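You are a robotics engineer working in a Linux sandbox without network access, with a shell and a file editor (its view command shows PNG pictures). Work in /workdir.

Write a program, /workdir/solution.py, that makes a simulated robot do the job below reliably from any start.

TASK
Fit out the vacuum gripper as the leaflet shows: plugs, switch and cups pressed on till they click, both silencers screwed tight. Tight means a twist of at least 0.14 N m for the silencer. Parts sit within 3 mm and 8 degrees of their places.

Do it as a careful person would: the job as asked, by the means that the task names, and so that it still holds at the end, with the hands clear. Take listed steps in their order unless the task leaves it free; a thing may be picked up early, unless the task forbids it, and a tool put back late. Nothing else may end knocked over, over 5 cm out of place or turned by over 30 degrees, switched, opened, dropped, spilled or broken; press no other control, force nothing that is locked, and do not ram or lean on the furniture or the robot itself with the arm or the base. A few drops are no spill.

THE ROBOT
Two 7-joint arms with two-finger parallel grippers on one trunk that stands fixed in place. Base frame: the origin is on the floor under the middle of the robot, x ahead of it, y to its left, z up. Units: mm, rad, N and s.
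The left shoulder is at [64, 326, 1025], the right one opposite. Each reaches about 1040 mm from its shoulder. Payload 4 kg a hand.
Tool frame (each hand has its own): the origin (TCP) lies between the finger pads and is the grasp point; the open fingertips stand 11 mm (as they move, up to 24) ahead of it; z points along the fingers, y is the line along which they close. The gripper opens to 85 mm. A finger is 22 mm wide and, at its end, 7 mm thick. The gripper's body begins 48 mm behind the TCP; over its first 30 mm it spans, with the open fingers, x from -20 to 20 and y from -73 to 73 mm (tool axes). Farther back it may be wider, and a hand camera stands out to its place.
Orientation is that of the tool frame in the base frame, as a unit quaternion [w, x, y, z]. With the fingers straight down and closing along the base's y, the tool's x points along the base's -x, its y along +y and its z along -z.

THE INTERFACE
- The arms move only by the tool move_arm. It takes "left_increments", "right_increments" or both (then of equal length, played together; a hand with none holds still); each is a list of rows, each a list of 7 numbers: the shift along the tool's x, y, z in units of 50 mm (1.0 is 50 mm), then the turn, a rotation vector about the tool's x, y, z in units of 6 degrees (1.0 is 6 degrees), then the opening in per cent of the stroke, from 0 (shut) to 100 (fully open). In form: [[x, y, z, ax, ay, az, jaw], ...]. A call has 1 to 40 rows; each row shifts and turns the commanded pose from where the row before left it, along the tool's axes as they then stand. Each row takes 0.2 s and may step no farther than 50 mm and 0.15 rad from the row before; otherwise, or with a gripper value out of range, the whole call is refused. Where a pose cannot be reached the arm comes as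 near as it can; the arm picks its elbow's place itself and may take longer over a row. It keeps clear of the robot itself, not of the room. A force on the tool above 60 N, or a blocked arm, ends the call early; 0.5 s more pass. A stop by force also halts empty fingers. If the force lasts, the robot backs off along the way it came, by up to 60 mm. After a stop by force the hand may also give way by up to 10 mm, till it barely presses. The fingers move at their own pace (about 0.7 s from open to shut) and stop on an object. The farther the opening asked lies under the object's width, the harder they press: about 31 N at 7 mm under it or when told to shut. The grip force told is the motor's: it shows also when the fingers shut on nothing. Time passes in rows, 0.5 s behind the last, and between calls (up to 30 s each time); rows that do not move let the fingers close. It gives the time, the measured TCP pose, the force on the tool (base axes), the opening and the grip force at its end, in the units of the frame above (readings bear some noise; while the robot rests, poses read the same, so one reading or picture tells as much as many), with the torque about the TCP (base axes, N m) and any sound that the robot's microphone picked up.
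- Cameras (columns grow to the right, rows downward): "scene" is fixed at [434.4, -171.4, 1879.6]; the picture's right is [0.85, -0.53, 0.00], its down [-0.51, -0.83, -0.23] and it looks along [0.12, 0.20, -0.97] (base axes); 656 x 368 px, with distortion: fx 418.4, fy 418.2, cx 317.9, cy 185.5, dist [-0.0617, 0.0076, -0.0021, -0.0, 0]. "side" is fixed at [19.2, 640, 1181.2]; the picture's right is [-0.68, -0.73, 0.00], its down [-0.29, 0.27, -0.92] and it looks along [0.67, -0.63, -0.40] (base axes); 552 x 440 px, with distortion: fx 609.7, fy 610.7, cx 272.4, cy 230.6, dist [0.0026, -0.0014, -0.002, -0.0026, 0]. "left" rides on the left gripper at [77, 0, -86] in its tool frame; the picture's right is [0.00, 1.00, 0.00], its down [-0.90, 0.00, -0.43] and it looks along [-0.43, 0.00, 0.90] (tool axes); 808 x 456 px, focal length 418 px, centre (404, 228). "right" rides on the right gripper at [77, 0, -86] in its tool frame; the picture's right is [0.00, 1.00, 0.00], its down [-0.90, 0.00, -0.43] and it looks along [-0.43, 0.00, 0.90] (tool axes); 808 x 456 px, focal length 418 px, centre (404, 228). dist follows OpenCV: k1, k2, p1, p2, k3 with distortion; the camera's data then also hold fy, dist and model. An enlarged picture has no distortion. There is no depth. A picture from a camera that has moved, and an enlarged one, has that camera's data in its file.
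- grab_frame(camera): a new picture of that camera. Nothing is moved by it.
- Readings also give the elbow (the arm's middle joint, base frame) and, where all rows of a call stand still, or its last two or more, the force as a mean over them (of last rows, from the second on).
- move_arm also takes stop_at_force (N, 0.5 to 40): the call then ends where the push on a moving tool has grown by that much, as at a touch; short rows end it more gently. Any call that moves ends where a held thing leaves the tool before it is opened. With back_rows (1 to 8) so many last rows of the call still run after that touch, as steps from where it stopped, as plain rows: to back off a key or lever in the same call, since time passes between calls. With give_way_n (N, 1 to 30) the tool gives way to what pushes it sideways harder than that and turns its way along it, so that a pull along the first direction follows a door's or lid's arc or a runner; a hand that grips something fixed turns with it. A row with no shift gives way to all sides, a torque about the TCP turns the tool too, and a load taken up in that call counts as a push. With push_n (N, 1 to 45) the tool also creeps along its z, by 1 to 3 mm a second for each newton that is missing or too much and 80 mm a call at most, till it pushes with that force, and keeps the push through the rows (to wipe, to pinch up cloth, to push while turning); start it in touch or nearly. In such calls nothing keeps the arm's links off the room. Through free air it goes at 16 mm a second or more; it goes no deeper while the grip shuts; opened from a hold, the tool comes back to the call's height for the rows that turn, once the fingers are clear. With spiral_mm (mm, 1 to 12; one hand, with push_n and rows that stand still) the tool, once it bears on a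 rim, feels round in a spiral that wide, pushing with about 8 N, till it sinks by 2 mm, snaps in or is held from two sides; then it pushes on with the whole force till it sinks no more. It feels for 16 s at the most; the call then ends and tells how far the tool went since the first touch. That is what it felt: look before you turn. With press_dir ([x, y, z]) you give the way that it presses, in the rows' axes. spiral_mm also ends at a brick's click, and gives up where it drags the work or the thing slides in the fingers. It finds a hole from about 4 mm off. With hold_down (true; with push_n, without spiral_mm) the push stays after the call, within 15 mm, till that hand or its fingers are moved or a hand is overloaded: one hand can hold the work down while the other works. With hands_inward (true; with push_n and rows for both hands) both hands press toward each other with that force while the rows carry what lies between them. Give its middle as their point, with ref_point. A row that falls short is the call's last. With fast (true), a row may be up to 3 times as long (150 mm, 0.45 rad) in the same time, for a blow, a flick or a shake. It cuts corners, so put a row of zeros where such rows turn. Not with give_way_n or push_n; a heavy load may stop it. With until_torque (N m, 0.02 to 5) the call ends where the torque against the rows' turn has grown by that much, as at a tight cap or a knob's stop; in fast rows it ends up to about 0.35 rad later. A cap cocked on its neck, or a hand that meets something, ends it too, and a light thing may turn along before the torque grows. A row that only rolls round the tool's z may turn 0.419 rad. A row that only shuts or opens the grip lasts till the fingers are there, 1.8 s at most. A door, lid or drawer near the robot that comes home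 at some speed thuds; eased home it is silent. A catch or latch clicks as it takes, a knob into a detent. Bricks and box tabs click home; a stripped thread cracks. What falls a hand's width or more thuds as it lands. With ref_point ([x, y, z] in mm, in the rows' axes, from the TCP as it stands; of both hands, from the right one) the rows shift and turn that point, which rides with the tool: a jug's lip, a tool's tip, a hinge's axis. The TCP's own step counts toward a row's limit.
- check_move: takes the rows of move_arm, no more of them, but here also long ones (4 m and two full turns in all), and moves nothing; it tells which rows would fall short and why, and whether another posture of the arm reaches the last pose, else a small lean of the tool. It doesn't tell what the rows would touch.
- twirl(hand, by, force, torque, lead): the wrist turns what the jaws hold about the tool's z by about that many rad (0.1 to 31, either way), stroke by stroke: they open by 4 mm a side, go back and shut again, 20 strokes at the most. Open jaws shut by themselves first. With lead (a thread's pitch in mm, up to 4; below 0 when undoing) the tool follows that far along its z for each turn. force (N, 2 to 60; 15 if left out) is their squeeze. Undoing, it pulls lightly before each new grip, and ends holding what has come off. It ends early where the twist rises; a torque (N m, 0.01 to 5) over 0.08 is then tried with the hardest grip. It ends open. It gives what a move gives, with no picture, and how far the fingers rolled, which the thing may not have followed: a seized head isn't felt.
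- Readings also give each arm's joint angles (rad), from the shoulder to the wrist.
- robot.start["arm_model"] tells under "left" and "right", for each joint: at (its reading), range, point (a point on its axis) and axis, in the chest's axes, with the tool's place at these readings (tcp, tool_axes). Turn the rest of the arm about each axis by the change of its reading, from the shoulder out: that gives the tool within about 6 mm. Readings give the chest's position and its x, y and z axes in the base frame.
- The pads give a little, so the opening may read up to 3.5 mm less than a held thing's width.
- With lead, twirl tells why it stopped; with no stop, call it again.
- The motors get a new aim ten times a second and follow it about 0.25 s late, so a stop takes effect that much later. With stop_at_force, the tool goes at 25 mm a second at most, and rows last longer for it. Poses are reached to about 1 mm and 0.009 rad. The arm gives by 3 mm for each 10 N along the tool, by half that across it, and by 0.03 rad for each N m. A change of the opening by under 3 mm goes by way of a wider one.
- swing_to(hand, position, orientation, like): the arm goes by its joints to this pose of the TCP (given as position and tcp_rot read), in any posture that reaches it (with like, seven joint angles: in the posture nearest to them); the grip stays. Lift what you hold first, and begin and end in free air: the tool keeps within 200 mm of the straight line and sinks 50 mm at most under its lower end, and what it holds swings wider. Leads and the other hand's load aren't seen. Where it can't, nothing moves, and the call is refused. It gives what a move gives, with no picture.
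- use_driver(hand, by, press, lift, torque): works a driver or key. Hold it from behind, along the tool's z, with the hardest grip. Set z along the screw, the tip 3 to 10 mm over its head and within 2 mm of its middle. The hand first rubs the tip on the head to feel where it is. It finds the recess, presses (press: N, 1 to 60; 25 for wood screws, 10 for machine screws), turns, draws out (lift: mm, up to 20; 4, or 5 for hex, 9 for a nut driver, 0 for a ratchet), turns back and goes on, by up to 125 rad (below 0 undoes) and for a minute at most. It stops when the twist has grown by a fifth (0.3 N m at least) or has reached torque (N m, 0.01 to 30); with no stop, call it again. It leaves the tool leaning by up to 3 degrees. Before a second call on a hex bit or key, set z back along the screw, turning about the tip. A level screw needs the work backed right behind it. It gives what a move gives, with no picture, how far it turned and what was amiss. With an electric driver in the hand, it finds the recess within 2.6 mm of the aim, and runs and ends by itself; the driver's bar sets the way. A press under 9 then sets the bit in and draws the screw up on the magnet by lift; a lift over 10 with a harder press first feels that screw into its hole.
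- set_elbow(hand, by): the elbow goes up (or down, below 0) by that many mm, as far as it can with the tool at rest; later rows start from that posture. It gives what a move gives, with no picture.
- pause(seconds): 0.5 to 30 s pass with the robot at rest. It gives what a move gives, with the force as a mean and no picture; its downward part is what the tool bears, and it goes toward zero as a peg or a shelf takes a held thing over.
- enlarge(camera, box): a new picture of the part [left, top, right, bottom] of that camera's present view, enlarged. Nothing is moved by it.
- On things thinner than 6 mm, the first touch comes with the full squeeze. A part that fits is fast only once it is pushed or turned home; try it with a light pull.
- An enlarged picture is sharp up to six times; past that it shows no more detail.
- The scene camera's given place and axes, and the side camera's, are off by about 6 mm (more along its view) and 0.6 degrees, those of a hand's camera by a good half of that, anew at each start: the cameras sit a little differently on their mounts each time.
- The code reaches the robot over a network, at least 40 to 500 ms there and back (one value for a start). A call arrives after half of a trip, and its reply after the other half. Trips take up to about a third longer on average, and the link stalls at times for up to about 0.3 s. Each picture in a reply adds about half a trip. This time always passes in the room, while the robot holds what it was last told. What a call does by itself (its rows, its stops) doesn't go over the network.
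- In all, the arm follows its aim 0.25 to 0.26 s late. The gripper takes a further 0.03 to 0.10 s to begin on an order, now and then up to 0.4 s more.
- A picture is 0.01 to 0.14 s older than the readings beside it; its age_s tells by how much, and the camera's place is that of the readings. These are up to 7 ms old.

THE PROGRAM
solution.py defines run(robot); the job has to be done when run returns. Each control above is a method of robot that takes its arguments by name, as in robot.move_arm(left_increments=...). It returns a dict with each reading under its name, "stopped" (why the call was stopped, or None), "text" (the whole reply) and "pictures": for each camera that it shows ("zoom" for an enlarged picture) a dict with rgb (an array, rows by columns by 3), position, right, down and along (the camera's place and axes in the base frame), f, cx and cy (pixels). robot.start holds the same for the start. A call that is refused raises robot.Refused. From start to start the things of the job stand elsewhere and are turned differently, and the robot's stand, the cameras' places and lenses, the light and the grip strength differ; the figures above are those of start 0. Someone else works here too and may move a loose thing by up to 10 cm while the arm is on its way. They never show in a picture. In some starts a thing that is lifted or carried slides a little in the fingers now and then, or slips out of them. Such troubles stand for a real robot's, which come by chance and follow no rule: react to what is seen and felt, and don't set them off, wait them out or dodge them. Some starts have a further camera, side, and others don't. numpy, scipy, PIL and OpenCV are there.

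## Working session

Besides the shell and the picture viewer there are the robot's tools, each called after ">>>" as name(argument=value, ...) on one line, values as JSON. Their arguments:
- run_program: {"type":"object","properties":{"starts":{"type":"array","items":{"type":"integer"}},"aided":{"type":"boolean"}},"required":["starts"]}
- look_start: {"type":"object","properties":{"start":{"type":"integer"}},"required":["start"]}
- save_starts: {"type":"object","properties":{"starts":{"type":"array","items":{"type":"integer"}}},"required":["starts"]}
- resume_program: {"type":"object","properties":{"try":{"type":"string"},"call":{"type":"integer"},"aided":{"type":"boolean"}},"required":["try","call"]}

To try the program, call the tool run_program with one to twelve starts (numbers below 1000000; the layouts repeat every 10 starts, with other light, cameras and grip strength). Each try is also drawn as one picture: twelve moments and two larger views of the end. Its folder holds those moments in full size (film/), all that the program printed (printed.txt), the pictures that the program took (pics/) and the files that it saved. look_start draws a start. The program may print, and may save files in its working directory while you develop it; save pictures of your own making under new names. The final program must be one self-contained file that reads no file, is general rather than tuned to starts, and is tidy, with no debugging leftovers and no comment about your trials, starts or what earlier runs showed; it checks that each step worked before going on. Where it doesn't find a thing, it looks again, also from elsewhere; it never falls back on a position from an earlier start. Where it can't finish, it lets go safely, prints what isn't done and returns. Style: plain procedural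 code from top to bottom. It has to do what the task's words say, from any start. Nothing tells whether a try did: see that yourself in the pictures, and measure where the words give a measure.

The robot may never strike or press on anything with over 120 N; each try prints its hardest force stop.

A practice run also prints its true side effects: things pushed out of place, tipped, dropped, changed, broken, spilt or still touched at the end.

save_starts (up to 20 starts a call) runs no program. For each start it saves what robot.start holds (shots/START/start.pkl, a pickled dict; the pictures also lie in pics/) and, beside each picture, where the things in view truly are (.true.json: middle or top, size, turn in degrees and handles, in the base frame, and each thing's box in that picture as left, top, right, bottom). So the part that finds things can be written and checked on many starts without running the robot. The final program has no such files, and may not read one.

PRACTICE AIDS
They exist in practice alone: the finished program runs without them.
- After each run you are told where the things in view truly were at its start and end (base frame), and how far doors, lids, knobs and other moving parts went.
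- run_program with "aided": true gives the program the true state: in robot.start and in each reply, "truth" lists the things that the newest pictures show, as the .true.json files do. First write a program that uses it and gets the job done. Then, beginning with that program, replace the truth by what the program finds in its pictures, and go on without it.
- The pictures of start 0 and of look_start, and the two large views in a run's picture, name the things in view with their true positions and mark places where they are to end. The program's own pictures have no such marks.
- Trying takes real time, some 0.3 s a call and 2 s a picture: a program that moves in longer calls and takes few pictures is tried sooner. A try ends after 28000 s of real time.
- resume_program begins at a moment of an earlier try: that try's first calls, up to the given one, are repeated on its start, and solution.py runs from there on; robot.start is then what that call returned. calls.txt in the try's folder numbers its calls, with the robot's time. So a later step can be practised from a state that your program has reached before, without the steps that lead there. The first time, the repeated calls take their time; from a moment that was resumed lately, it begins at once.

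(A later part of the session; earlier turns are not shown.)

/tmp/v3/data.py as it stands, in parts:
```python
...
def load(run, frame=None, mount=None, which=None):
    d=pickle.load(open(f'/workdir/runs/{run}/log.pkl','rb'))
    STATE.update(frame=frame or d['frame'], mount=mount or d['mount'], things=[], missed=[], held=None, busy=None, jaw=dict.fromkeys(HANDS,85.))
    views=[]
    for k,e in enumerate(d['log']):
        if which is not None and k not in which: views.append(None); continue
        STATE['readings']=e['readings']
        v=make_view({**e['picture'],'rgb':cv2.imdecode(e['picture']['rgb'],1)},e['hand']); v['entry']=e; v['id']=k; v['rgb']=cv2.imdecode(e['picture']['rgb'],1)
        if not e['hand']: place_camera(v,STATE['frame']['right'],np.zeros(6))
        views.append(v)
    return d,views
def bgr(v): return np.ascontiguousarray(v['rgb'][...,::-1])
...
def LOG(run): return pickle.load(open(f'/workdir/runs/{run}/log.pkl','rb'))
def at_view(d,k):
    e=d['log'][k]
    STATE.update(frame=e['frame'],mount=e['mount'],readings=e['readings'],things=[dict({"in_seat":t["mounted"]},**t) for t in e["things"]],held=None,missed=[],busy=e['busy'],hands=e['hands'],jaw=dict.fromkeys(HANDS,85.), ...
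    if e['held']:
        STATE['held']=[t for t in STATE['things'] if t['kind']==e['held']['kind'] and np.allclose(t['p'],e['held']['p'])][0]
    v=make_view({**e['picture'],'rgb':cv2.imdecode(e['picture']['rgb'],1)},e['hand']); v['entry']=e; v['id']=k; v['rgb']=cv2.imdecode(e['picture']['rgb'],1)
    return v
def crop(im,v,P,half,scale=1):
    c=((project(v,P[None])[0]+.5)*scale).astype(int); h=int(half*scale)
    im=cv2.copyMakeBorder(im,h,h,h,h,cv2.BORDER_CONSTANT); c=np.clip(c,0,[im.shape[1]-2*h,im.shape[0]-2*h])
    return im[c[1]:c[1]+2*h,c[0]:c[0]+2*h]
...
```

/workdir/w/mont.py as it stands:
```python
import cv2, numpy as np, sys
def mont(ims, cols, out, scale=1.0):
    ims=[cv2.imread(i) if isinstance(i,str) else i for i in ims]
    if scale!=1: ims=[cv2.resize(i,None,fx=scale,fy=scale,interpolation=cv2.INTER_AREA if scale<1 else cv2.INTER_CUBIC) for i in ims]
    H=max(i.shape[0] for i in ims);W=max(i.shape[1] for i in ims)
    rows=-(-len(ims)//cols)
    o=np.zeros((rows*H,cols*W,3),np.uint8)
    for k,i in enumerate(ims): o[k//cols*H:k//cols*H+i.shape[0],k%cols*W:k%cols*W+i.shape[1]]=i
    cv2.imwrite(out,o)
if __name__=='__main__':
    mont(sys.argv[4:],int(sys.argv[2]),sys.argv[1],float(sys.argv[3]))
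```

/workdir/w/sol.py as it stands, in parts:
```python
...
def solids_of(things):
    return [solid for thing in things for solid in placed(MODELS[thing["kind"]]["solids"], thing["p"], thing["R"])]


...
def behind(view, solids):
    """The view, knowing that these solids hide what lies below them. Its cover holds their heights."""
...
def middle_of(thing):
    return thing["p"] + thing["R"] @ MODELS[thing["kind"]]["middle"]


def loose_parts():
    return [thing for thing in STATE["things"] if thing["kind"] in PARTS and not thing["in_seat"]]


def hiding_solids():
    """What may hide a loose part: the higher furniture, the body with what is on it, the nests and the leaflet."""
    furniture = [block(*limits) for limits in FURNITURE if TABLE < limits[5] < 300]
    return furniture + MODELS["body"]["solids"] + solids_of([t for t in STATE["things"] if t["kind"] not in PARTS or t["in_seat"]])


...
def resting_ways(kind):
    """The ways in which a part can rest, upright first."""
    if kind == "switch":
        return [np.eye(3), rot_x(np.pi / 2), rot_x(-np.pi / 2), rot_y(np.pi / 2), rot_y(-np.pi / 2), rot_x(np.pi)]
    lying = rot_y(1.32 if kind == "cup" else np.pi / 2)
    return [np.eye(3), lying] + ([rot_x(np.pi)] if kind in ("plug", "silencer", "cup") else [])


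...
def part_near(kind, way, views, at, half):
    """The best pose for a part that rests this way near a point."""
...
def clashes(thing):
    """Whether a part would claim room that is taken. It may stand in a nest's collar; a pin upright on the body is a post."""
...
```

>>> run_program(starts=[130,131,132,133,134,135,136,137,138,139], aided=true)

```text
start 130: the program ran to its end; ended at 1679 s after 822 calls; force stops 0; side effects: none; picture: runs/021_start130/film.png
truly, at the start (base frame, mm): spacer sleeve middle [688.0, 297.0, 755.0], turned 65.0 degrees; spacer sleeve middle [630.0, 328.0, 755.0], turned 55.0 degrees; spacer sleeve middle [607.0, -173.0, 755.0], turned 137.0 degrees; spacer sleeve middle [516.0, 10.0, 755.0], turned -23.0 degrees; pump cartridge middle [581.0, 74.0, 766.0], turned 176.0 degrees; locating pin middle [848.0, 184.0, 763.0], turned 99.0 degrees; pump cartridge middle [588.0, 268.0, 766.0], turned 94.0 degrees; locating pin middle [593.0, 8.0, 763.0], turned -176.0 degrees; suction cup middle [579.0, 202.0, 757.0], turned 97.0 degrees; suction cup middle [533.0, 308.0, 757.0], turned -68.0 degrees; suction cup middle [554.0, -262.0, 757.0], turned -148.0 degrees; suction cup middle [697.0, -416.0, 757.0], turned -175.0 degrees; silencer middle [565.0, 129.0, 762.0], turned -55.0 degrees; blanking plug middle [927.0, -241.0, 755.0], turned -15.0 degrees; silencer middle [603.0, -119.0, 762.0], turned 178.0 degrees; blanking plug middle [568.0, -489.0, 755.0], turned 109.0 degrees
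truly, at the end (base frame, mm): spacer sleeve middle [772.0, 64.0, 805.0], turned 34.0 degrees; spacer sleeve middle [668.0, -135.0, 805.0], turned -6.0 degrees; spacer sleeve middle [772.0, -135.0, 805.0], turned 136.0 degrees; spacer sleeve middle [668.0, 65.0, 805.0], turned -24.0 degrees; pump cartridge middle [768.0, 10.0, 816.0], turned 176.0 degrees; locating pin middle [720.0, -139.0, 813.0], turned 85.0 degrees; pump cartridge middle [768.0, -51.0, 816.0], turned 94.0 degrees; locating pin middle [720.0, 69.0, 813.0], turned -161.0 degrees; suction cup middle [772.0, 65.0, 837.0], turned 82.0 degrees; suction cup middle [668.0, 65.0, 837.0], turned -99.0 degrees; suction cup middle [772.0, -135.0, 837.0], turned -148.0 degrees; suction cup middle [668.0, -135.0, 837.0], turned -146.0 degrees; silencer middle [768.0, -50.0, 826.0], turned -40.0 degrees; blanking plug middle [670.0, -85.0, 807.0], turned -14.0 degrees; silencer middle [768.0, 10.0, 826.0], turned -167.0 degrees; blanking plug middle [718.0, 10.0, 807.0], turned -12.0 degrees
Done.
cpu 255 calls 821 views 138 t 1679 {'PLAN call': 21, 'STAGE': 3, 'SLID': 1, 'FAILED': 1, '>> things': 4, 'spiral_mm': 1}

start 131: the program ran to its end; ended at 1159 s after 607 calls; force stops 0; side effects: none; picture: runs/021_start131/film.png
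truly, at the start (base frame, mm): spacer sleeve middle [713.0, -454.0, 755.0], turned -177.0 degrees; spacer sleeve middle [732.0, -172.0, 755.0], turned 10.0 degrees; spacer sleeve middle [202.0, -604.0, 755.0], turned -165.0 degrees; spacer sleeve middle [212.0, -753.0, 755.0], turned -21.0 degrees; pump cartridge middle [757.0, -375.0, 766.0], turned -174.0 degrees; locating pin middle [411.0, -370.0, 763.0], turned -120.0 degrees; pump cartridge middle [642.0, -539.0, 766.0], turned 45.0 degrees; locating pin middle [544.0, -213.0, 763.0], turned 142.0 degrees; suction cup middle [377.0, -432.0, 757.0], turned 138.0 degrees; suction cup middle [616.0, -176.0, 757.0], turned -50.0 degrees; suction cup middle [333.0, -499.0, 757.0], turned -12.0 degrees; suction cup middle [311.0, -410.0, 757.0], turned 16.0 degrees; silencer middle [801.0, -314.0, 762.0], turned -1.0 degrees; blanking plug middle [145.0, -678.0, 755.0], turned 37.0 degrees; silencer middle [251.0, -458.0, 762.0], turned 112.0 degrees; blanking plug middle [439.0, -774.0, 755.0], turned -63.0 degrees
truly, at the end (base frame, mm): spacer sleeve middle [627.0, -465.0, 805.0], turned -162.0 degrees; spacer sleeve middle [553.0, -391.0, 805.0], turned 115.0 degrees; spacer sleeve middle [412.0, -533.0, 805.0], turned 180.0 degrees; spacer sleeve middle [485.0, -606.0, 805.0], turned 24.0 degrees; pump cartridge middle [543.0, -543.0, 816.0], turned 156.0 degrees; locating pin middle [593.0, -425.0, 813.0], turned -135.0 degrees; locating pin middle [446.0, -572.0, 813.0], turned 97.0 degrees; suction cup middle [627.0, -465.0, 837.0], turned 138.0 degrees; suction cup middle [554.0, -391.0, 837.0], turned -65.0 degrees; suction cup middle [486.0, -606.0, 837.0], turned -12.0 degrees; suction cup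 middle [412.0, -532.0, 837.0], turned 1.0 degrees; silencer middle [585.0, -501.0, 826.0], turned -15.0 degrees; blanking plug middle [550.0, -465.0, 807.0], turned 53.0 degrees; silencer middle [543.0, -543.0, 826.0], turned 113.0 degrees; blanking plug middle [449.0, -499.0, 807.0], turned -48.0 degrees; vacuum switch middle [496.0, -458.0, 810.0], turned -135.0 degrees
Done.
cpu 141 calls 607 views 107 t 1159 {'PLAN call': 17, '>> things': 2}

start 132: the program ran to its end; ended at 1688 s after 791 calls; force stops 0; side effects: none; picture: runs/021_start132/film.png
truly, at the start (base frame, mm): spacer sleeve middle [773.0, 308.0, 755.0], turned 21.0 degrees; spacer sleeve middle [542.0, 278.0, 755.0], turned 0.0 degrees; spacer sleeve middle [578.0, -294.0, 755.0], turned 124.0 degrees; spacer sleeve middle [664.0, -442.0, 755.0], turned -94.0 degrees; pump cartridge middle [758.0, 190.0, 772.0], turned -134.0 degrees; locating pin middle [519.0, -12.0, 763.0], turned 87.0 degrees; pump cartridge middle [616.0, 344.0, 766.0], turned 85.0 degrees; locating pin middle [601.0, 264.0, 763.0], turned 90.0 degrees; suction cup middle [605.0, 57.0, 757.0], turned 75.0 degrees; suction cup middle [620.0, -65.0, 757.0], turned -116.0 degrees; suction cup middle [720.0, -415.0, 757.0], turned 77.0 degrees; suction cup middle [542.0, -177.0, 757.0], turned 38.0 degrees; silencer middle [539.0, 70.0, 762.0], turned 49.0 degrees; blanking plug middle [629.0, 8.0, 755.0], turned 95.0 degrees; silencer middle [805.0, -366.0, 762.0], turned 57.0 degrees; blanking plug middle [612.0, -379.0, 755.0], turned 6.0 degrees
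truly, at the end (base frame, mm): spacer sleeve middle [772.0, 65.0, 805.0], turned -9.0 degrees; spacer sleeve middle [668.0, 64.0, 805.0], turned -30.0 degrees; spacer sleeve middle [772.0, -135.0, 805.0], turned 138.0 degrees; spacer sleeve middle [667.0, -135.0, 805.0], turned -78.0 degrees; pump cartridge middle [768.0, 10.0, 816.0], turned -149.0 degrees; locating pin middle [720.0, 69.0, 813.0], turned 102.0 degrees; locating pin middle [720.0, -140.0, 813.0], turned 90.0 degrees; suction cup middle [772.0, 65.0, 837.0], turned 60.0 degrees; suction cup middle [600.0, 13.0, 755.0], turned -148.0 degrees; suction cup middle [668.0, 65.0, 837.0], turned 108.0 degrees; suction cup middle [772.0, -135.0, 837.0], turned 38.0 degrees; silencer middle [768.0, 10.0, 826.0], turned 50.0 degrees; blanking plug middle [670.0, -85.0, 807.0], turned 110.0 degrees; silencer middle [768.0, -50.0, 826.0], turned 72.0 degrees; blanking plug middle [718.0, 10.0, 807.0], turned 127.0 degrees; vacuum switch middle [674.0, -23.0, 810.0], turned -90.0 degrees
Not done: cup
cpu 231 calls 791 views 123 t 1688 {'PLAN call': 20, 'STAGE': 1, 'FAILED': 1, 'NEIGHBOUR': 1, '>> things': 4}

start 133: the program ran to its end; ended at 861 s after 395 calls; force stops 0; side effects: none; picture: runs/021_start133/film.png
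truly, at the start (base frame, mm): spacer sleeve middle [595.0, 175.0, 755.0], turned -68.0 degrees; spacer sleeve middle [807.0, 174.0, 755.0], turned -21.0 degrees; spacer sleeve middle [597.0, -133.0, 755.0], turned 159.0 degrees; spacer sleeve middle [530.0, -263.0, 755.0], turned -131.0 degrees; pump cartridge middle [537.0, 21.0, 766.0], turned -179.0 degrees; locating pin middle [558.0, -67.0, 763.0], turned -145.0 degrees; pump cartridge middle [602.0, 97.0, 766.0], turned -7.0 degrees; locating pin middle [642.0, 273.0, 763.0], turned -173.0 degrees; suction cup middle [567.0, -202.0, 757.0], turned 108.0 degrees; suction cup middle [589.0, 43.0, 757.0], turned 125.0 degrees; suction cup middle [820.0, -405.0, 757.0], turned 147.0 degrees; suction cup middle [554.0, -320.0, 757.0], turned -154.0 degrees; silencer middle [545.0, 210.0, 762.0], turned -105.0 degrees; blanking plug middle [662.0, -462.0, 755.0], turned -70.0 degrees; silencer middle [571.0, -513.0, 762.0], turned -107.0 degrees; blanking plug middle [570.0, -416.0, 755.0], turned 80.0 degrees
truly, at the end (base frame, mm): spacer sleeve middle [595.0, 175.0, 755.0], turned -68.0 degrees; spacer sleeve middle [807.0, 174.0, 755.0], turned -21.0 degrees; spacer sleeve middle [597.0, -133.0, 755.0], turned 159.0 degrees; spacer sleeve middle [530.0, -263.0, 755.0], turned -131.0 degrees; pump cartridge middle [768.0, -100.0, 816.0], turned 166.0 degrees; locating pin middle [720.0, 19.0, 813.0], turned -145.0 degrees; pump cartridge middle [768.0, -40.0, 816.0], turned -37.0 degrees; locating pin middle [720.0, -189.0, 813.0], turned 156.0 degrees; suction cup middle [567.0, -202.0, 757.0], turned 108.0 degrees; suction cup middle [589.0, 43.0, 757.0], turned 125.0 degrees; suction cup middle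 [820.0, -405.0, 757.0], turned 147.0 degrees; suction cup middle [554.0, -320.0, 757.0], turned -154.0 degrees; silencer middle [768.0, -40.0, 826.0], turned -135.0 degrees; blanking plug middle [670.0, -135.0, 807.0], turned -25.0 degrees; silencer middle [709.0, -89.0, 805.0], turned 12.0 degrees; blanking plug middle [718.0, -40.0, 807.0], turned 154.0 degrees
Not done: silencer, sleeve, sleeve, sleeve, sleeve, cup, cup, cup, cup
cpu 208 calls 394 views 74 t 861 {'PLAN call': 10, 'LOST': 1, 'FAILED': 1, '>> things': 3}

start 134: the program ran to its end; ended at 927 s after 443 calls; force stops 0; side effects: none; picture: runs/021_start134/film.png
truly, at the start (base frame, mm): spacer sleeve middle [712.0, -186.0, 755.0], turned -2.0 degrees; spacer sleeve middle [889.0, -466.0, 755.0], turned -61.0 degrees; spacer sleeve middle [535.0, -736.0, 755.0], turned 28.0 degrees; spacer sleeve middle [442.0, -532.0, 755.0], turned 22.0 degrees; pump cartridge middle [544.0, -423.0, 766.0], turned -10.0 degrees; locating pin middle [766.0, -463.0, 763.0], turned -2.0 degrees; pump cartridge middle [565.0, -328.0, 766.0], turned -59.0 degrees; locating pin middle [792.0, -373.0, 769.0], turned 106.0 degrees; suction cup middle [646.0, -305.0, 757.0], turned -70.0 degrees; suction cup middle [501.0, -510.0, 757.0], turned -149.0 degrees; suction cup middle [408.0, -837.0, 757.0], turned 21.0 degrees; suction cup middle [387.0, -573.0, 757.0], turned 47.0 degrees; silencer middle [783.0, -280.0, 762.0], turned 144.0 degrees; blanking plug middle [435.0, -469.0, 755.0], turned -85.0 degrees; silencer middle [514.0, -847.0, 762.0], turned -109.0 degrees; blanking plug middle [327.0, -527.0, 755.0], turned -95.0 degrees
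truly, at the end (base frame, mm): spacer sleeve middle [712.0, -186.0, 755.0], turned -2.0 degrees; spacer sleeve middle [889.0, -466.0, 755.0], turned -61.0 degrees; spacer sleeve middle [535.0, -736.0, 755.0], turned 28.0 degrees; spacer sleeve middle [442.0, -532.0, 755.0], turned 22.0 degrees; pump cartridge middle [691.0, -536.0, 816.0], turned -10.0 degrees; locating pin middle [700.0, -460.0, 813.0], turned -47.0 degrees; pump cartridge middle [649.0, -579.0, 816.0], turned -88.0 degrees; locating pin middle [552.0, -608.0, 813.0], turned 76.0 degrees; suction cup middle [646.0, -305.0, 757.0], turned -70.0 degrees; suction cup middle [501.0, -510.0, 757.0], turned -149.0 degrees; suction cup middle [408.0, -837.0, 757.0], turned 21.0 degrees; suction cup middle [387.0, -573.0, 757.0], turned 47.0 degrees; silencer middle [775.0, -454.0, 755.0], turned 53.0 degrees; blanking plug middle [555.0, -534.0, 807.0], turned -85.0 degrees; silencer middle [692.0, -536.0, 826.0], turned -79.0 degrees; blanking plug middle [656.0, -501.0, 807.0], turned -71.0 degrees
Not done: silencer, sleeve, sleeve, sleeve, sleeve, cup, cup, cup, cup
cpu 182 calls 443 views 90 t 926 {'PLAN call': 11, 'LOST': 1, '>> things': 6, 'spiral_mm': 1}

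start 135: the program ran to its end; ended at 1658 s after 780 calls; force stops 0; side effects: none; picture: runs/021_start135/film.png
truly, at the start (base frame, mm): spacer sleeve middle [384.0, -365.0, 755.0], turned 104.0 degrees; spacer sleeve middle [549.0, -180.0, 755.0], turned -89.0 degrees; spacer sleeve middle [155.0, -661.0, 755.0], turned 99.0 degrees; spacer sleeve middle [251.0, -831.0, 755.0], turned 169.0 degrees; pump cartridge middle [646.0, -114.0, 766.0], turned -111.0 degrees; locating pin middle [525.0, -265.0, 763.0], turned 15.0 degrees; pump cartridge middle [609.0, -164.0, 747.0], turned -39.0 degrees; locating pin middle [709.0, -312.0, 746.0], turned -130.0 degrees; suction cup middle [270.0, -508.0, 757.0], turned -41.0 degrees; suction cup middle [653.0, -412.0, 757.0], turned -1.0 degrees; suction cup middle [423.0, -403.0, 757.0], turned 148.0 degrees; suction cup middle [515.0, -714.0, 757.0], turned 141.0 degrees; silencer middle [703.0, -355.0, 762.0], turned -29.0 degrees; blanking plug middle [320.0, -465.0, 755.0], turned 114.0 degrees; silencer middle [367.0, -787.0, 762.0], turned 118.0 degrees; blanking plug middle [260.0, -719.0, 755.0], turned 143.0 degrees
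truly, at the end (base frame, mm): spacer sleeve middle [627.0, -465.0, 805.0], turned 104.0 degrees; spacer sleeve middle [553.0, -391.0, 805.0], turned -104.0 degrees; spacer sleeve middle [412.0, -532.0, 805.0], turned 54.0 degrees; spacer sleeve middle [485.0, -606.0, 805.0], turned -153.0 degrees; pump cartridge middle [585.0, -501.0, 816.0], turned -112.0 degrees; locating pin middle [593.0, -425.0, 813.0], turned -16.0 degrees; pump cartridge middle [543.0, -543.0, 816.0], turned -90.0 degrees; locating pin middle [446.0, -572.0, 813.0], turned -64.0 degrees; suction cup middle [412.0, -532.0, 837.0], turned -26.0 degrees; suction cup middle [627.0, -465.0, 837.0], turned -31.0 degrees; suction cup middle [554.0, -391.0, 837.0], turned 164.0 degrees; suction cup middle [486.0, -606.0, 837.0], turned 157.0 degrees; silencer middle [585.0, -501.0, 826.0], turned -45.0 degrees; blanking plug middle [449.0, -499.0, 807.0], turned 115.0 degrees; silencer middle [543.0, -543.0, 826.0], turned 148.0 degrees; blanking plug middle [550.0, -465.0, 807.0], turned -167.0 degrees
Done.
cpu 160 calls 780 views 129 t 1658 {'PLAN call': 24, 'STAGE': 5, 'LOST': 1, 'FAILED': 3, '>> things': 2, 'spiral_mm': 2}

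start 136: the program ran to its end; ended at 1502 s after 757 calls; force stops 0; side effects: none; picture: runs/021_start136/film.png
truly, at the start (base frame, mm): spacer sleeve middle [430.0, -438.0, 755.0], turned 99.0 degrees; spacer sleeve middle [535.0, -274.0, 755.0], turned 158.0 degrees; spacer sleeve middle [368.0, -856.0, 755.0], turned -126.0 degrees; spacer sleeve middle [343.0, -756.0, 755.0], turned -83.0 degrees; pump cartridge middle [731.0, -439.0, 766.0], turned 113.0 degrees; locating pin middle [510.0, -680.0, 763.0], turned -133.0 degrees; pump cartridge middle [282.0, -478.0, 766.0], turned 38.0 degrees; locating pin middle [385.0, -414.0, 763.0], turned -3.0 degrees; suction cup middle [638.0, -352.0, 757.0], turned 29.0 degrees; suction cup middle [483.0, -327.0, 757.0], turned 10.0 degrees; suction cup middle [74.0, -818.0, 757.0], turned 128.0 degrees; suction cup middle [383.0, -499.0, 757.0], turned 77.0 degrees; silencer middle [645.0, -453.0, 762.0], turned -87.0 degrees; blanking plug middle [249.0, -503.0, 755.0], turned 0.0 degrees; silencer middle [301.0, -896.0, 762.0], turned 21.0 degrees; blanking plug middle [253.0, -649.0, 755.0], turned 86.0 degrees
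truly, at the end (base frame, mm): spacer sleeve middle [521.0, -571.0, 805.0], turned 129.0 degrees; spacer sleeve middle [447.0, -497.0, 805.0], turned 127.0 degrees; spacer sleeve middle [306.0, -638.0, 805.0], turned -110.0 degrees; spacer sleeve middle [380.0, -712.0, 805.0], turned -9.0 degrees; pump cartridge middle [437.0, -649.0, 816.0], turned 83.0 degrees; locating pin middle [487.0, -531.0, 813.0], turned -119.0 degrees; pump cartridge middle [480.0, -607.0, 816.0], turned 38.0 degrees; locating pin middle [340.0, -678.0, 813.0], turned -33.0 degrees; suction cup middle [448.0, -497.0, 837.0], turned 176.0 degrees; suction cup middle [380.0, -712.0, 837.0], turned -34.0 degrees; suction cup middle [306.0, -639.0, 837.0], turned 33.0 degrees; suction cup middle [521.0, -571.0, 837.0], turned 92.0 degrees; silencer middle [479.0, -607.0, 826.0], turned -104.0 degrees; blanking plug middle [444.0, -571.0, 807.0], turned 15.0 degrees; silencer middle [437.0, -649.0, 826.0], turned 36.0 degrees; blanking plug middle [343.0, -605.0, 807.0], turned 20.0 degrees
Done.
cpu 139 calls 756 views 140 t 1502 {'PLAN call': 23, 'STAGE': 3, 'LOST': 2, 'FAILED': 3, '>> things': 4}

start 137: the program ran to its end; ended at 1134 s after 627 calls; force stops 0; side effects: none; picture: runs/021_start137/film.png
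truly, at the start (base frame, mm): spacer sleeve middle [637.0, -200.0, 755.0], turned 45.0 degrees; spacer sleeve middle [465.0, -279.0, 755.0], turned 9.0 degrees; spacer sleeve middle [376.0, -555.0, 755.0], turned -179.0 degrees; spacer sleeve middle [173.0, -715.0, 755.0], turned -156.0 degrees; pump cartridge middle [599.0, -374.0, 766.0], turned 159.0 degrees; locating pin middle [391.0, -484.0, 763.0], turned 117.0 degrees; pump cartridge middle [390.0, -409.0, 766.0], turned -23.0 degrees; locating pin middle [826.0, -350.0, 763.0], turned -10.0 degrees; suction cup middle [446.0, -395.0, 757.0], turned -123.0 degrees; suction cup middle [583.0, -244.0, 757.0], turned 123.0 degrees; suction cup middle [472.0, -704.0, 757.0], turned -11.0 degrees; suction cup middle [328.0, -398.0, 757.0], turned -80.0 degrees; silencer middle [646.0, -125.0, 762.0], turned 117.0 degrees; blanking plug middle [366.0, -803.0, 755.0], turned -42.0 degrees; silencer middle [237.0, -587.0, 762.0], turned -46.0 degrees; blanking plug middle [295.0, -859.0, 755.0], turned 145.0 degrees
truly, at the end (base frame, mm): spacer sleeve middle [486.0, -606.0, 805.0], turned 0.0 degrees; spacer sleeve middle [627.0, -464.0, 805.0], turned 9.0 degrees; spacer sleeve middle [553.0, -391.0, 805.0], turned -44.0 degrees; spacer sleeve middle [412.0, -533.0, 805.0], turned -111.0 degrees; pump cartridge middle [585.0, -501.0, 816.0], turned 99.0 degrees; locating pin middle [593.0, -425.0, 813.0], turned 133.0 degrees; pump cartridge middle [543.0, -543.0, 816.0], turned -38.0 degrees; locating pin middle [446.0, -572.0, 813.0], turned -40.0 degrees; suction cup middle [627.0, -465.0, 837.0], turned -123.0 degrees; suction cup middle [554.0, -391.0, 837.0], turned 108.0 degrees; suction cup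 middle [486.0, -606.0, 837.0], turned 4.0 degrees; suction cup middle [412.0, -532.0, 837.0], turned -94.0 degrees; silencer middle [543.0, -543.0, 826.0], turned 102.0 degrees; blanking plug middle [449.0, -499.0, 807.0], turned -12.0 degrees; silencer middle [585.0, -501.0, 826.0], turned -1.0 degrees; blanking plug middle [550.0, -465.0, 807.0], turned -169.0 degrees
Done.
cpu 94 calls 627 views 100 t 1134 {'PLAN call': 17, '>> things': 1}

start 138: the program ran to its end; ended at 1370 s after 629 calls; force stops 0; side effects: none; picture: runs/021_start138/film.png
truly, at the start (base frame, mm): spacer sleeve middle [542.0, -270.0, 755.0], turned 15.0 degrees; spacer sleeve middle [618.0, -549.0, 755.0], turned 33.0 degrees; spacer sleeve middle [132.0, -655.0, 755.0], turned 143.0 degrees; spacer sleeve middle [398.0, -803.0, 755.0], turned 55.0 degrees; pump cartridge middle [409.0, -480.0, 766.0], turned 76.0 degrees; locating pin middle [634.0, -305.0, 763.0], turned -143.0 degrees; pump cartridge middle [557.0, -421.0, 772.0], turned 75.0 degrees; locating pin middle [333.0, -608.0, 763.0], turned -150.0 degrees; suction cup middle [344.0, -491.0, 757.0], turned 98.0 degrees; suction cup middle [722.0, -368.0, 757.0], turned -99.0 degrees; suction cup middle [253.0, -643.0, 757.0], turned -70.0 degrees; suction cup middle [200.0, -765.0, 757.0], turned 137.0 degrees; silencer middle [439.0, -377.0, 762.0], turned -172.0 degrees; blanking plug middle [317.0, -891.0, 755.0], turned 87.0 degrees; silencer middle [135.0, -908.0, 762.0], turned -150.0 degrees; blanking plug middle [264.0, -722.0, 761.0], turned -171.0 degrees
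truly, at the end (base frame, mm): spacer sleeve middle [483.0, -532.0, 805.0], turned -15.0 degrees; spacer sleeve middle [556.0, -606.0, 805.0], turned 48.0 degrees; spacer sleeve middle [342.0, -674.0, 805.0], turned 173.0 degrees; spacer sleeve middle [415.0, -747.0, 805.0], turned 115.0 degrees; pump cartridge middle [515.0, -642.0, 816.0], turned 76.0 degrees; locating pin middle [376.0, -713.0, 813.0], turned -112.0 degrees; pump cartridge middle [472.0, -684.0, 816.0], turned 45.0 degrees; locating pin middle [522.0, -566.0, 813.0], turned -135.0 degrees; suction cup middle [556.0, -606.0, 837.0], turned 98.0 degrees; suction cup middle [483.0, -532.0, 837.0], turned -40.0 degrees; suction cup middle [415.0, -747.0, 837.0], turned -56.0 degrees; suction cup middle [342.0, -674.0, 837.0], turned 168.0 degrees; silencer middle [515.0, -642.0, 826.0], turned 158.0 degrees; blanking plug middle [479.0, -607.0, 807.0], turned 117.0 degrees; silencer middle [472.0, -684.0, 826.0], turned -120.0 degrees; blanking plug middle [378.0, -640.0, 807.0], turned -156.0 degrees
Done.
cpu 97 calls 629 views 104 t 1370 {'PLAN call': 18, 'STAGE': 1, '>> things': 1}

start 139: the program ran to its end; ended at 1209 s after 640 calls; force stops 0; side effects: none; picture: runs/021_start139/film.png
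truly, at the start (base frame, mm): spacer sleeve middle [649.0, -611.0, 755.0], turned -99.0 degrees; spacer sleeve middle [743.0, -194.0, 755.0], turned 33.0 degrees; spacer sleeve middle [341.0, -475.0, 755.0], turned 142.0 degrees; spacer sleeve middle [358.0, -853.0, 755.0], turned 7.0 degrees; pump cartridge middle [857.0, -303.0, 766.0], turned 76.0 degrees; locating pin middle [550.0, -370.0, 763.0], turned 102.0 degrees; pump cartridge middle [782.0, -401.0, 766.0], turned 78.0 degrees; locating pin middle [581.0, -345.0, 763.0], turned 44.0 degrees; suction cup middle [653.0, -198.0, 757.0], turned -80.0 degrees; suction cup middle [442.0, -445.0, 757.0], turned -116.0 degrees; suction cup middle [395.0, -505.0, 757.0], turned -58.0 degrees; suction cup middle [478.0, -345.0, 757.0], turned -10.0 degrees; silencer middle [666.0, -123.0, 762.0], turned -55.0 degrees; blanking plug middle [475.0, -692.0, 755.0], turned 164.0 degrees; silencer middle [311.0, -586.0, 762.0], turned -117.0 degrees; blanking plug middle [624.0, -405.0, 755.0], turned -88.0 degrees
truly, at the end (base frame, mm): spacer sleeve middle [589.0, -426.0, 805.0], turned 107.0 degrees; spacer sleeve middle [521.0, -641.0, 805.0], turned 142.0 degrees; spacer sleeve middle [447.0, -568.0, 805.0], turned 37.0 degrees; pump cartridge middle [578.0, -579.0, 816.0], turned 47.0 degrees; locating pin middle [629.0, -460.0, 813.0], turned 87.0 degrees; pump cartridge middle [621.0, -536.0, 816.0], turned 63.0 degrees; locating pin middle [482.0, -607.0, 813.0], turned 15.0 degrees; suction cup middle [448.0, -568.0, 837.0], turned -125.0 degrees; suction cup middle [663.0, -500.0, 837.0], turned -116.0 degrees; suction cup middle [521.0, -641.0, 837.0], turned -58.0 degrees; suction cup middle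 [589.0, -426.0, 837.0], turned -25.0 degrees; silencer middle [578.0, -578.0, 826.0], turned -175.0 degrees; blanking plug middle [484.0, -534.0, 807.0], turned -167.0 degrees; silencer middle [621.0, -536.0, 826.0], turned -86.0 degrees; blanking plug middle [585.0, -501.0, 807.0], turned -149.0 degrees; vacuum switch middle [531.0, -493.0, 810.0], turned -134.0 degrees
Done.
cpu 124 calls 640 views 107 t 1209 {'PLAN call': 17, '>> things': 2, 'spiral_mm': 1}
```

```bash
cd /workdir; cat w/key.sh; w/key.sh 021_start132 230 | tail -32; echo; w/key.sh 021_start133 230 | tail -22; echo;  w/key.sh 021_start134 230 | tail -40
```

```text
#!/bin/bash
# key events of a run, compact
grep -n '>>\|Error\|refused' /workdir/runs/$1/trace.txt | grep -v 'found True\|>> shift' | sed 's/array//g; s/TRUE-EST/T/g; s/  */ /g; s/\[ /[/g; s/hold score/hold/; s/>> //' | cut -c1-${2:-170}
637:SCREWED True [15. 48. 14.]
638:PLAN call 557 sleeve [-100. 52. 0.] ('sleeve', ([-343., 53., -50.]), 'left', (0, 10), ([0.4, 0. , 32.9]), 'c1.9', 'seat')
656:hold n90 0.92 T [-0.3 -0.8 0.4] tilt 0
674:home home depth 42 off [0.6 0.8 0. ] []
681:rise 2.0 score 0.93 T [0.5 0.1 0.3] tilt 0
683:PLAN call 597 sleeve [100. 52. 0.] ('sleeve', ([259., -142., -50.]), 'right', (0, 10), ([-3.6, 0. , 32.9]), 'c1.3', 'seat')
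701:hold n90 0.93 T [0.2 -0.5 -0.8] tilt 0
708:home home depth 42 off [-0.2 0.1 -0.1] []
714:rise -1.5 score 0.70 T [0.5 -0.5 -0.5] tilt 0
716:PLAN call 625 sleeve [-100. -52. 0.] ('sleeve', ([-313., -178., -50.]), 'left', (0, 0), ([0. , 0. , 30.3]), 'c0.9', 'seat')
733:hold n90 0.84 T [-0.4 0.1 0.5] tilt 0
740:home home depth 42 off [0.7 0.5 -0. ] []
747:rise 1.5 score 0.75 T [1.7 0.1 0.3] tilt 0
749:PLAN call 653 sleeve [100. -52. 0.] ('sleeve', ([407., -56., -50.]), 'right', (0, 0), ([-4. , 0. , 30.3]), 'c1.0', 'seat')
767:hold n90 0.85 T [0.4 -1.1 -0.5] tilt 0
774:home home depth 42 off [0.9 -0. 0.1] []
781:rise 0.5 score 0.86 T [0.5 -1.5 -0.5] tilt 0
783:PLAN call 682 cup [-100. 52. 30.] ('cup', ([-92., -114., -50.]), 'right', (0, 20), ([-6.9, 0. , 41.1]), 'c1.9', 'seat')
798:hold n90 0.94 T [0.4 -1. -0.3] tilt 0
805:home home depth 12 off [0.5 0.1 0.2] ['snap']
814:rise 1.0 score 0.90 T [0.5 -0.5 -0.5] tilt 0
816:PLAN call 710 cup [100. 52. 30.] ('cup', ([142., -178., -50.]), 'right', (0, 10), ([-5.6, 0. , 42.5]), 'c0.5', 'seat')
831:hold n90 0.97 T [0.8 -1.2 -0.6] tilt 0
840:home home depth 12 off [-0.1 -0.5 0.3] ['snap']
847:rise 1.0 score 0.89 T [0.5 -0.5 -0.5] tilt 0
849:PLAN call 738 cup [-100. -52. 30.] ('cup', ([380., 0., -50.]), 'right', (0, 10), ([-5.6, 0. , 42.5]), 'c0.6', 'seat')
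866:hold n90 0.92 T [-0. 0.1 -0.4] tilt 0
876:home home depth 12 off [0.1 -0.3 0.1] ['snap']
884:rise 0.5 score 0.94 T [0.5 -0.5 -0.5] tilt 0
886:PLAN call 770 cup [100. -52. 30.] None
901:things 6 views; missing {} lea[-62 166]:0.97 lef[-219 -13]:0.84 rig[235 -39]:0.75 cup[-64 -124]L:0.67
902:PLAN call 790 cup [100. -52. 30.] None

221:hold n90 0.94 T [0.7 -1.3 -0.1] tilt 1
228:home home depth 26 off [0.1 0.4 0.1] []
237:rise 1.0 score 0.86 T [0.6 -0.3 0. ] tilt 0
239:PLAN call 209 cartridge [15. 48. 0.] ('cartridge', ([-106., -183., -50.]), 'right', (0, 10), ([-6.4, 0. , 56.9]), 'c1.8', 'seat')
254:hold n90 0.94 T [0.5 -1.3 0.1] tilt 0
260:home home depth 26 off [0.2 0.3 -0.2] []
267:rise 0.5 score 0.69 T [0.6 -0.3 0. ] tilt 0
269:PLAN call 234 silencer [-45. 48. 18.5] ('silencer', ([-295., -175., -50.]), 'right', (0, 20), ([-12. , 0. , 44.7]), 'c1.1', 'seat')
284:hold n90 0.96 T [0.6 -1.2 0.2] tilt 1
291:home home depth 7.5 off [0.4 0.7 0.1] []
298:rise -2.5 score 0.53 T [0.6 -0.3 0.5] tilt 0
300:STROKES call 260 ('right', (0, 20), ([-12. , 0. , 41.7]), (1.5707963267948966))
392:rise -2.5 score 0.56 T [0.6 -0.3 0. ] tilt 0
394:SCREWED True [-45. 48. 14.]
395:PLAN call 332 silencer [15. 48. 18.5] ('silencer', ([429., -149., -50.]), 'right', (0, -45), ([24.7, 0. , 39.5]), 'c4.8', 'seat')
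409: !! swing_to refused it found no way there; nothing moved
411:TRAVEL FAILED
413:LOST silencer
418:rise None score 0.02 T [-59.4 -0.3 -4.5] tilt 0
433:things 6 views; missing {'silencer': 1} lea[-17 168]:0.81 lef[-235 -39]:0.87 rig[235 -40]:0.73 cup[117 -153]:0.92 cup[321 100]:0.90 cup[235 -166]:0.89 cup[-128 -131]:0.88 sle[48 -123]:0.88 sle[-259 87]:0.87 sle[-260 -125]:0.87
450:things 13 views; missing {'silencer': 1} lea[-17 168]:0.81 lef[-235 -39]:0.87 rig[235 -40]:0.73 cup[321 101]:0.92 cup[117 -153]:0.92 cup[-128 -131]:0.91 cup[235 -166]:0.91 sle[-260 -125]:0.87 sle[48 -123]:0.87 sle[-259 87]:0.8
451:PLAN call 393 silencer [15. 48. 18.5] None

85:PLAN call 86 plug [-45. -2. 2.] ('plug', ([207., -217., -50.]), 'right', (0, 0), ([0. , 0. , 41.4]), 'c1.3', 'seat')
101:hold n90 0.82 T [-0.5 0.4 0.1] tilt 0
112:home home depth 12 off [0.2 -0.7 0.2] ['snap']
119:rise 0.5 score 0.88 T [-0.4 0.4 0.1] tilt 0
121:PLAN call 117 switch [-12. -46. 1.5] ('switch', ([342., -116., -50.]), 'right', (1, -20), ([9.2, 0. , 38.7]), 'c2.7', 'seat')
136:hold n90 0.52 
149:home home depth 12.0 off [-0.3 -2.4 1.2] ['snap']
154:rise 1.0 score 0.75 
156:PLAN call 147 pin [-104. 0. 0.] ('pin', ([-148., 49., -50.]), 'right', (0, 10), ([-5. , 0. , 47.1]), 'c1.7', 'seat')
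173:hold n90 0.58 T [0.1 0.7 0.2] tilt 0
188:home home depth 16 off [0.1 0.3 -0.1] []
196:rise -1.5 score 0.52 T [-1.5 0.6 0.1] tilt 0
198:PLAN call 184 pin [104. 0. 0.] ('pin', ([-231., 4., -44.]), 'right', (0, 10), ([-5. , 0. , 47.1]), 'c1.4', 'seat')
213:hold n90 0.71 T [0.2 0.7 -0.2] tilt 0
219:home home depth 16 off [-0.1 -0.1 -0. ] []
225:rise -1.5 score 0.56 T [-0.2 0.5 0.1] tilt 0
227:PLAN call 208 cartridge [-45. 48. 0.] ('cartridge', ([-21., -136., -50.]), 'right', (0, 0), ([0. , 0. , 55.5]), 'c1.0', 'seat')
242:hold n90 0.96 T [-0.5 1. -0.3] tilt 0
248:home home depth 26 off [0.5 -0.1 -0. ] []
256:rise 0.0 score 0.58 T [-0.4 -0.1 0.1] tilt 0
258:PLAN call 234 cartridge [15. 48. 0.] ('cartridge', ([-102., -189., -50.]), 'right', (0, 0), ([0. , 0. , 55.5]), 'c1.0', 'seat')
273:hold n90 0.97 T [0.2 0.7 -0.5] tilt 0
286:home home depth 26 off [-0. -0.4 0.1] []
294:rise -0.5 score 0.64 T [-0.3 0.6 0.1] tilt 0
296:PLAN call 267 silencer [-45. 48. 18.5] ('silencer', ([-291., -69., -50.]), 'right', (0, 10), ([-6.1, 0. , 46.3]), 'c0.5', 'seat')
310:LOST silencer
314:rise None score 0.01 T [-117.8 1.4 -75.4] tilt 91
327:things 6 views; missing {'silencer': 1} lea[-33 211]:1.01 lef[-184 -45]:0.86 rig[235 -40]:0.79 cup[72 -105]:0.91 cup[369 60]:0.87 cup[-176 -148]:0.86 cup[197 -142]:0.60 sle[-235 138]:0.90 sle[129 -131]:0.89 sle[207 79]:0.87 si
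344:things 13 views; missing {'silencer': 1} lea[-33 211]:1.01 lef[-184 -45]:0.86 rig[235 -40]:0.79 cup[368 60]:0.93 cup[72 -105]:0.92 cup[197 -142]:0.92 cup[-176 -148]:0.91 sle[129 -132]:0.90 sle[-235 138]:0.90 sil[300 142]:0.88 
345:PLAN call 323 silencer [-45. 48. 18.5] ('silencer', ([300., 142., -50.]), 'right', (0, 0), ([0. , 0. , 43.8]), 'c0.0', 'seat')
360:hold n90 0.93 T [-0.1 0.4 0. ] tilt 0
366:home home depth 7.5 off [-0.2 0.4 0.1] []
373:rise 0.0 score 0.82 T [-1.1 0.6 0.6] tilt 0
375:STROKES call 348 ('right', (0, 0), ([0. , 0. , 43.8]), (3.665191429188092))
448:rise 0.5 score 0.81 T [-1.1 0.6 0.1] tilt 0
450:SCREWED True [-45. 48. 14.]
451:PLAN call 401 silencer [15. 48. 18.5] None
464:things 6 views; missing {'silencer': 1} lea[-33 211]:1.01 lef[-184 -45]:0.86 rig[235 -40]:0.79 cup[72 -105]:0.90 cup[368 60]:0.86 cup[-176 -148]:0.85 cup[197 -142]:0.60 sle[-235 138]:0.93 sle[129 -131]:0.88 sle[207 79]:0.85 sl
481:things 13 views; missing {'silencer': 1} lea[-33 211]:1.01 lef[-184 -45]:0.86 rig[235 -40]:0.79 cup[72 -105]:0.92 cup[197 -142]:0.92 cup[368 60]:0.91 cup[-176 -148]:0.90 sle[-235 138]:0.92 sle[129 -131]:0.89 sle[207 79]:0.87 s
482:PLAN call 442 silencer [15. 48. 18.5] None
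```

```bash
cd /workdir/w; cat > v1.py <<'E'
from data import *
run=sys.argv[1]; d=LOG(run); ks=range(int(sys.argv[2]),int(sys.argv[3])+1); kind=sys.argv[4]
tiles=[]
P=None
for k in reversed(ks):
    e=d['log'][k]; o,A=e['frame'][e['hand']]
    for t in e['readings'].get('truth',[]):
        if kind in t['name'] and 'centre' in t and t.get('tilt',0)>10 and P is None:
            P=A.T@(np.array(t['centre'])-o); print(k,P,t)
for k in ks:
    v=at_view(d,k)
    im=crop(cv2.resize(bgr(v),None,fx=3,fy=3,interpolation=cv2.INTER_CUBIC),v,P,55,3)
    cv2.putText(im,str(k),(5,20),0,.7,(0,0,255),2); tiles.append(im)
mont(tiles,5,'/workdir/w/o.png')
E
grep -n "view" ../runs/021_start134/trace.txt | tail -3; python3 v1.py 021_start134 77 89 silencer
```

```text
478:  view 88 call 439
480:  view 89 call 442
481:>> things 13 views; missing {'silencer': 1} lea[-33 211]:1.01 lef[-184  -45]:0.86 rig[235 -40]:0.79 cup[  72 -105]:0.92 cup[ 197 -142]:0.92 cup[368  60]:0.91 cup[-176 -148]:0.90 sle[-235  138]:0.92 sle[ 129 -131]:0.89 sle[207  79]:0.87 sle[-307 -185]:0.81
89 [-162.76   49.38  -34.87] {'name': 'silencer', 'centre': [775.0, -454.0, 755.0], 'size': [30.0, 30.0, 44.0], 'yaw': 53.0, 'tilt': 91, 'foot_top_z': [736.0, 774.0]}
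```

View /workdir/w/o.png

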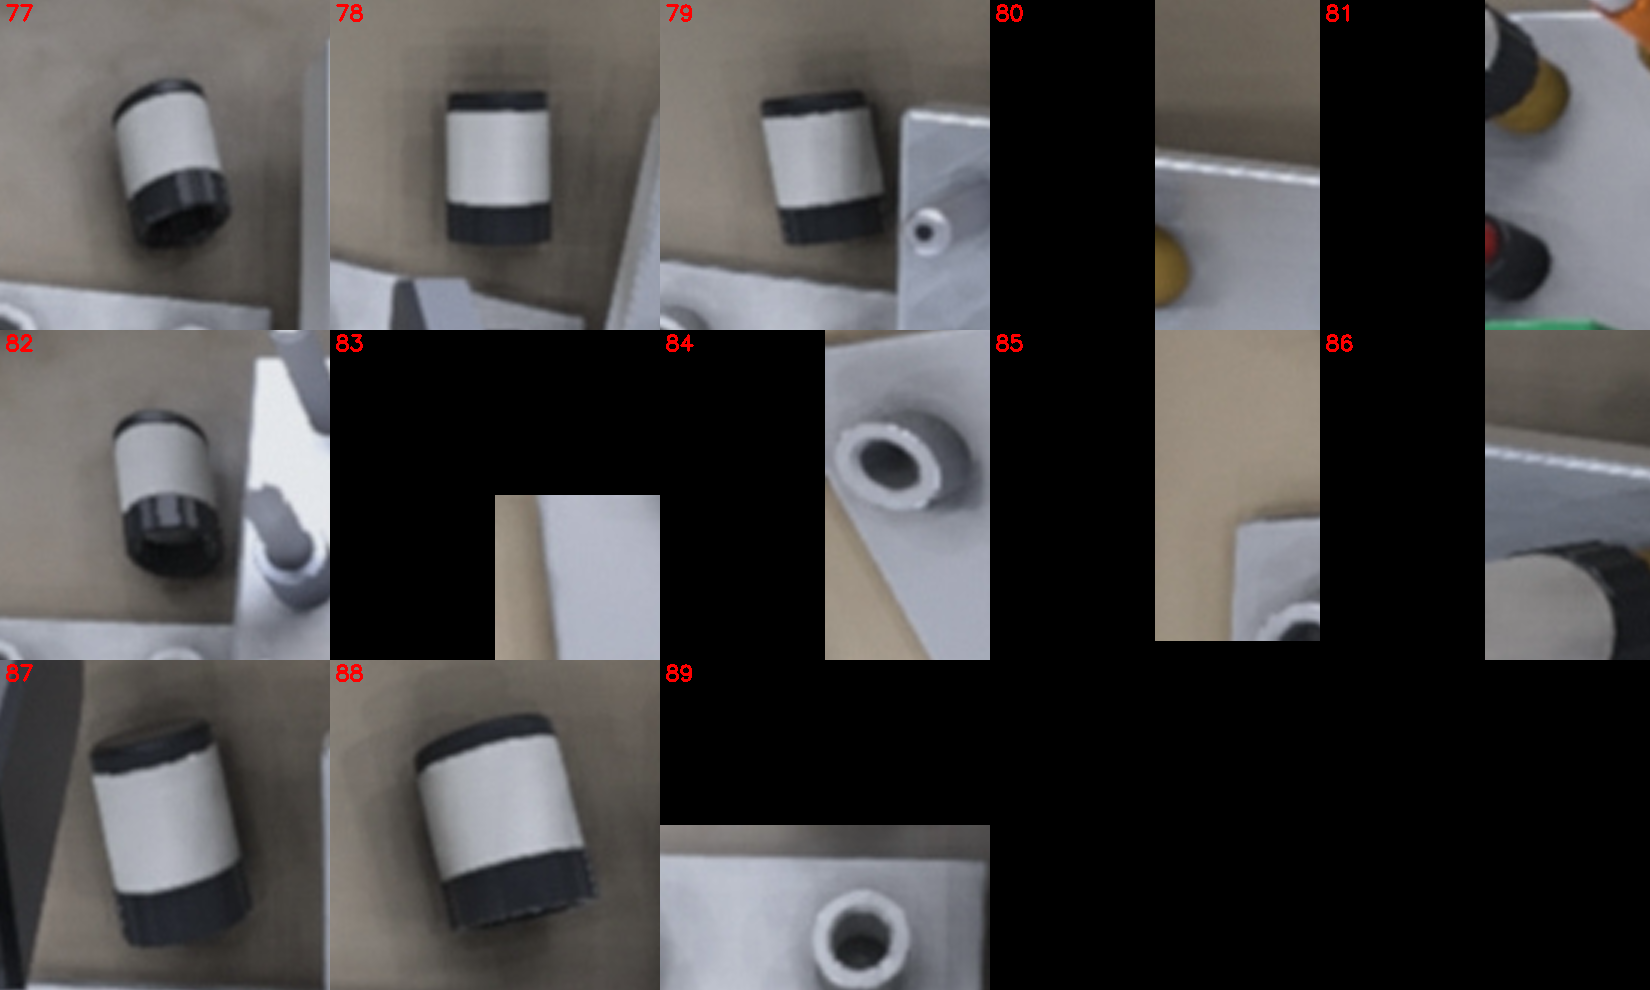

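```bash
cd /workdir/w; cat > s2.py <<'E'
from data import *
def case(run,ks,kind):
    d=LOG(run); vs=[at_view(d,k) for k in ks]; at_view(d,ks[-1])
    P=None
    for k in reversed(ks):
        e=d['log'][k]; o,A=e['frame'][e['hand']]
        for t in e['readings'].get('truth',[]):
            if kind in t['name'] and 'centre' in t and t.get('tilt',0)>10 and P is None: P=A.T@(np.array(t['centre'])-o)
    return vs,P
if __name__=='__main__':
  for run,ks in (('021_start134',range(77,83)),('021_start133',range(61,67))):
    vs,P=case(run,ks,'silencer'); print(run,P)
    views=[behind(v,hiding_solids()) for v in vs]; clear=[behind(v,solids_of(loose_parts())) for v in views]
    way=resting_ways('silencer')[1]
    for f in (colour_seeds,edge_seeds):
        t=time.time(); s=f('silencer',way,clear); print(f.__name__,len(s),[(i,(x-P)[:2].round()) for i,x in enumerate(s) if np.linalg.norm((x-P)[:2])<30],time.time()-t)
    th=part_near('silencer',way,clear,P,12); print(th['score'],th['sight'],middle_of(th)-P,clashes(th))
E
grep -n "view" ../runs/021_start133/trace.txt | tail -15 | tr '\n' ' '; python3 s2.py; python3 v1.py 021_start133 61 73 silencer
```

```text
420:  view 61 call 353 423:  view 62 call 357 426:  view 63 call 361 428:  view 64 call 364 430:  view 65 call 367 432:  view 66 call 370 433:>> things 6 views; missing {'silencer': 1} lea[-17 168]:0.81 lef[-235  -39]:0.87 rig[235 -40]:0.73 cup[ 117 -153]:0.92 cup[321 100]:0.90 cup[ 235 -166]:0.89 cup[-128 -131]:0.88 sle[  48 -123]:0.88 sle[-259   87]:0.87 sle[-260 -125]:0.87 sle[ 178 -190]:0.60 435:  view 67 call 373 439:  view 68 call 378 441:  view 69 call 381 443:  view 70 call 384 445:  view 71 call 387 447:  view 72 call 390 449:  view 73 call 393 450:>> things 13 views; missing {'silencer': 1} lea[-17 168]:0.81 lef[-235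  -39]:0.87 rig[235 -40]:0.73 cup[321 101]:0.92 cup[ 117 -153]:0.92 cup[-128 -131]:0.91 cup[ 235 -166]:0.91 sle[-260 -125]:0.87 sle[  48 -123]:0.87 sle[-259   87]:0.87 sle[ 178 -190]:0.84 021_start134 [-162.76   49.38  -34.87]
colour_seeds 8 [(0, array([  8., -21.]))] 0.6140096187591553
edge_seeds 1 [(0, array([0., 2.]))] 12.125458002090454
0.7003333209669627 4.0 [ 0.89  0.14 -0.13] False
021_start133 [  4.67 -11.26  15.04]
colour_seeds 16 [(12, array([-25.,  -8.])), (14, array([20., -0.]))] 0.6457352638244629
edge_seeds 1 [(0, array([ 0., -0.]))] 9.079859256744385
0.7038323716772577 4.185247803383891 [-0.64  0.59 -0.04] False
73 [  4.67 -11.26  15.04] {'name': 'silencer', 'centre': [709.0, -89.0, 805.0], 'size': [30.0, 30.0, 44.0], 'yaw': 12.0, 'tilt': 91, 'foot_top_z': [784.0, 826.0]}
```

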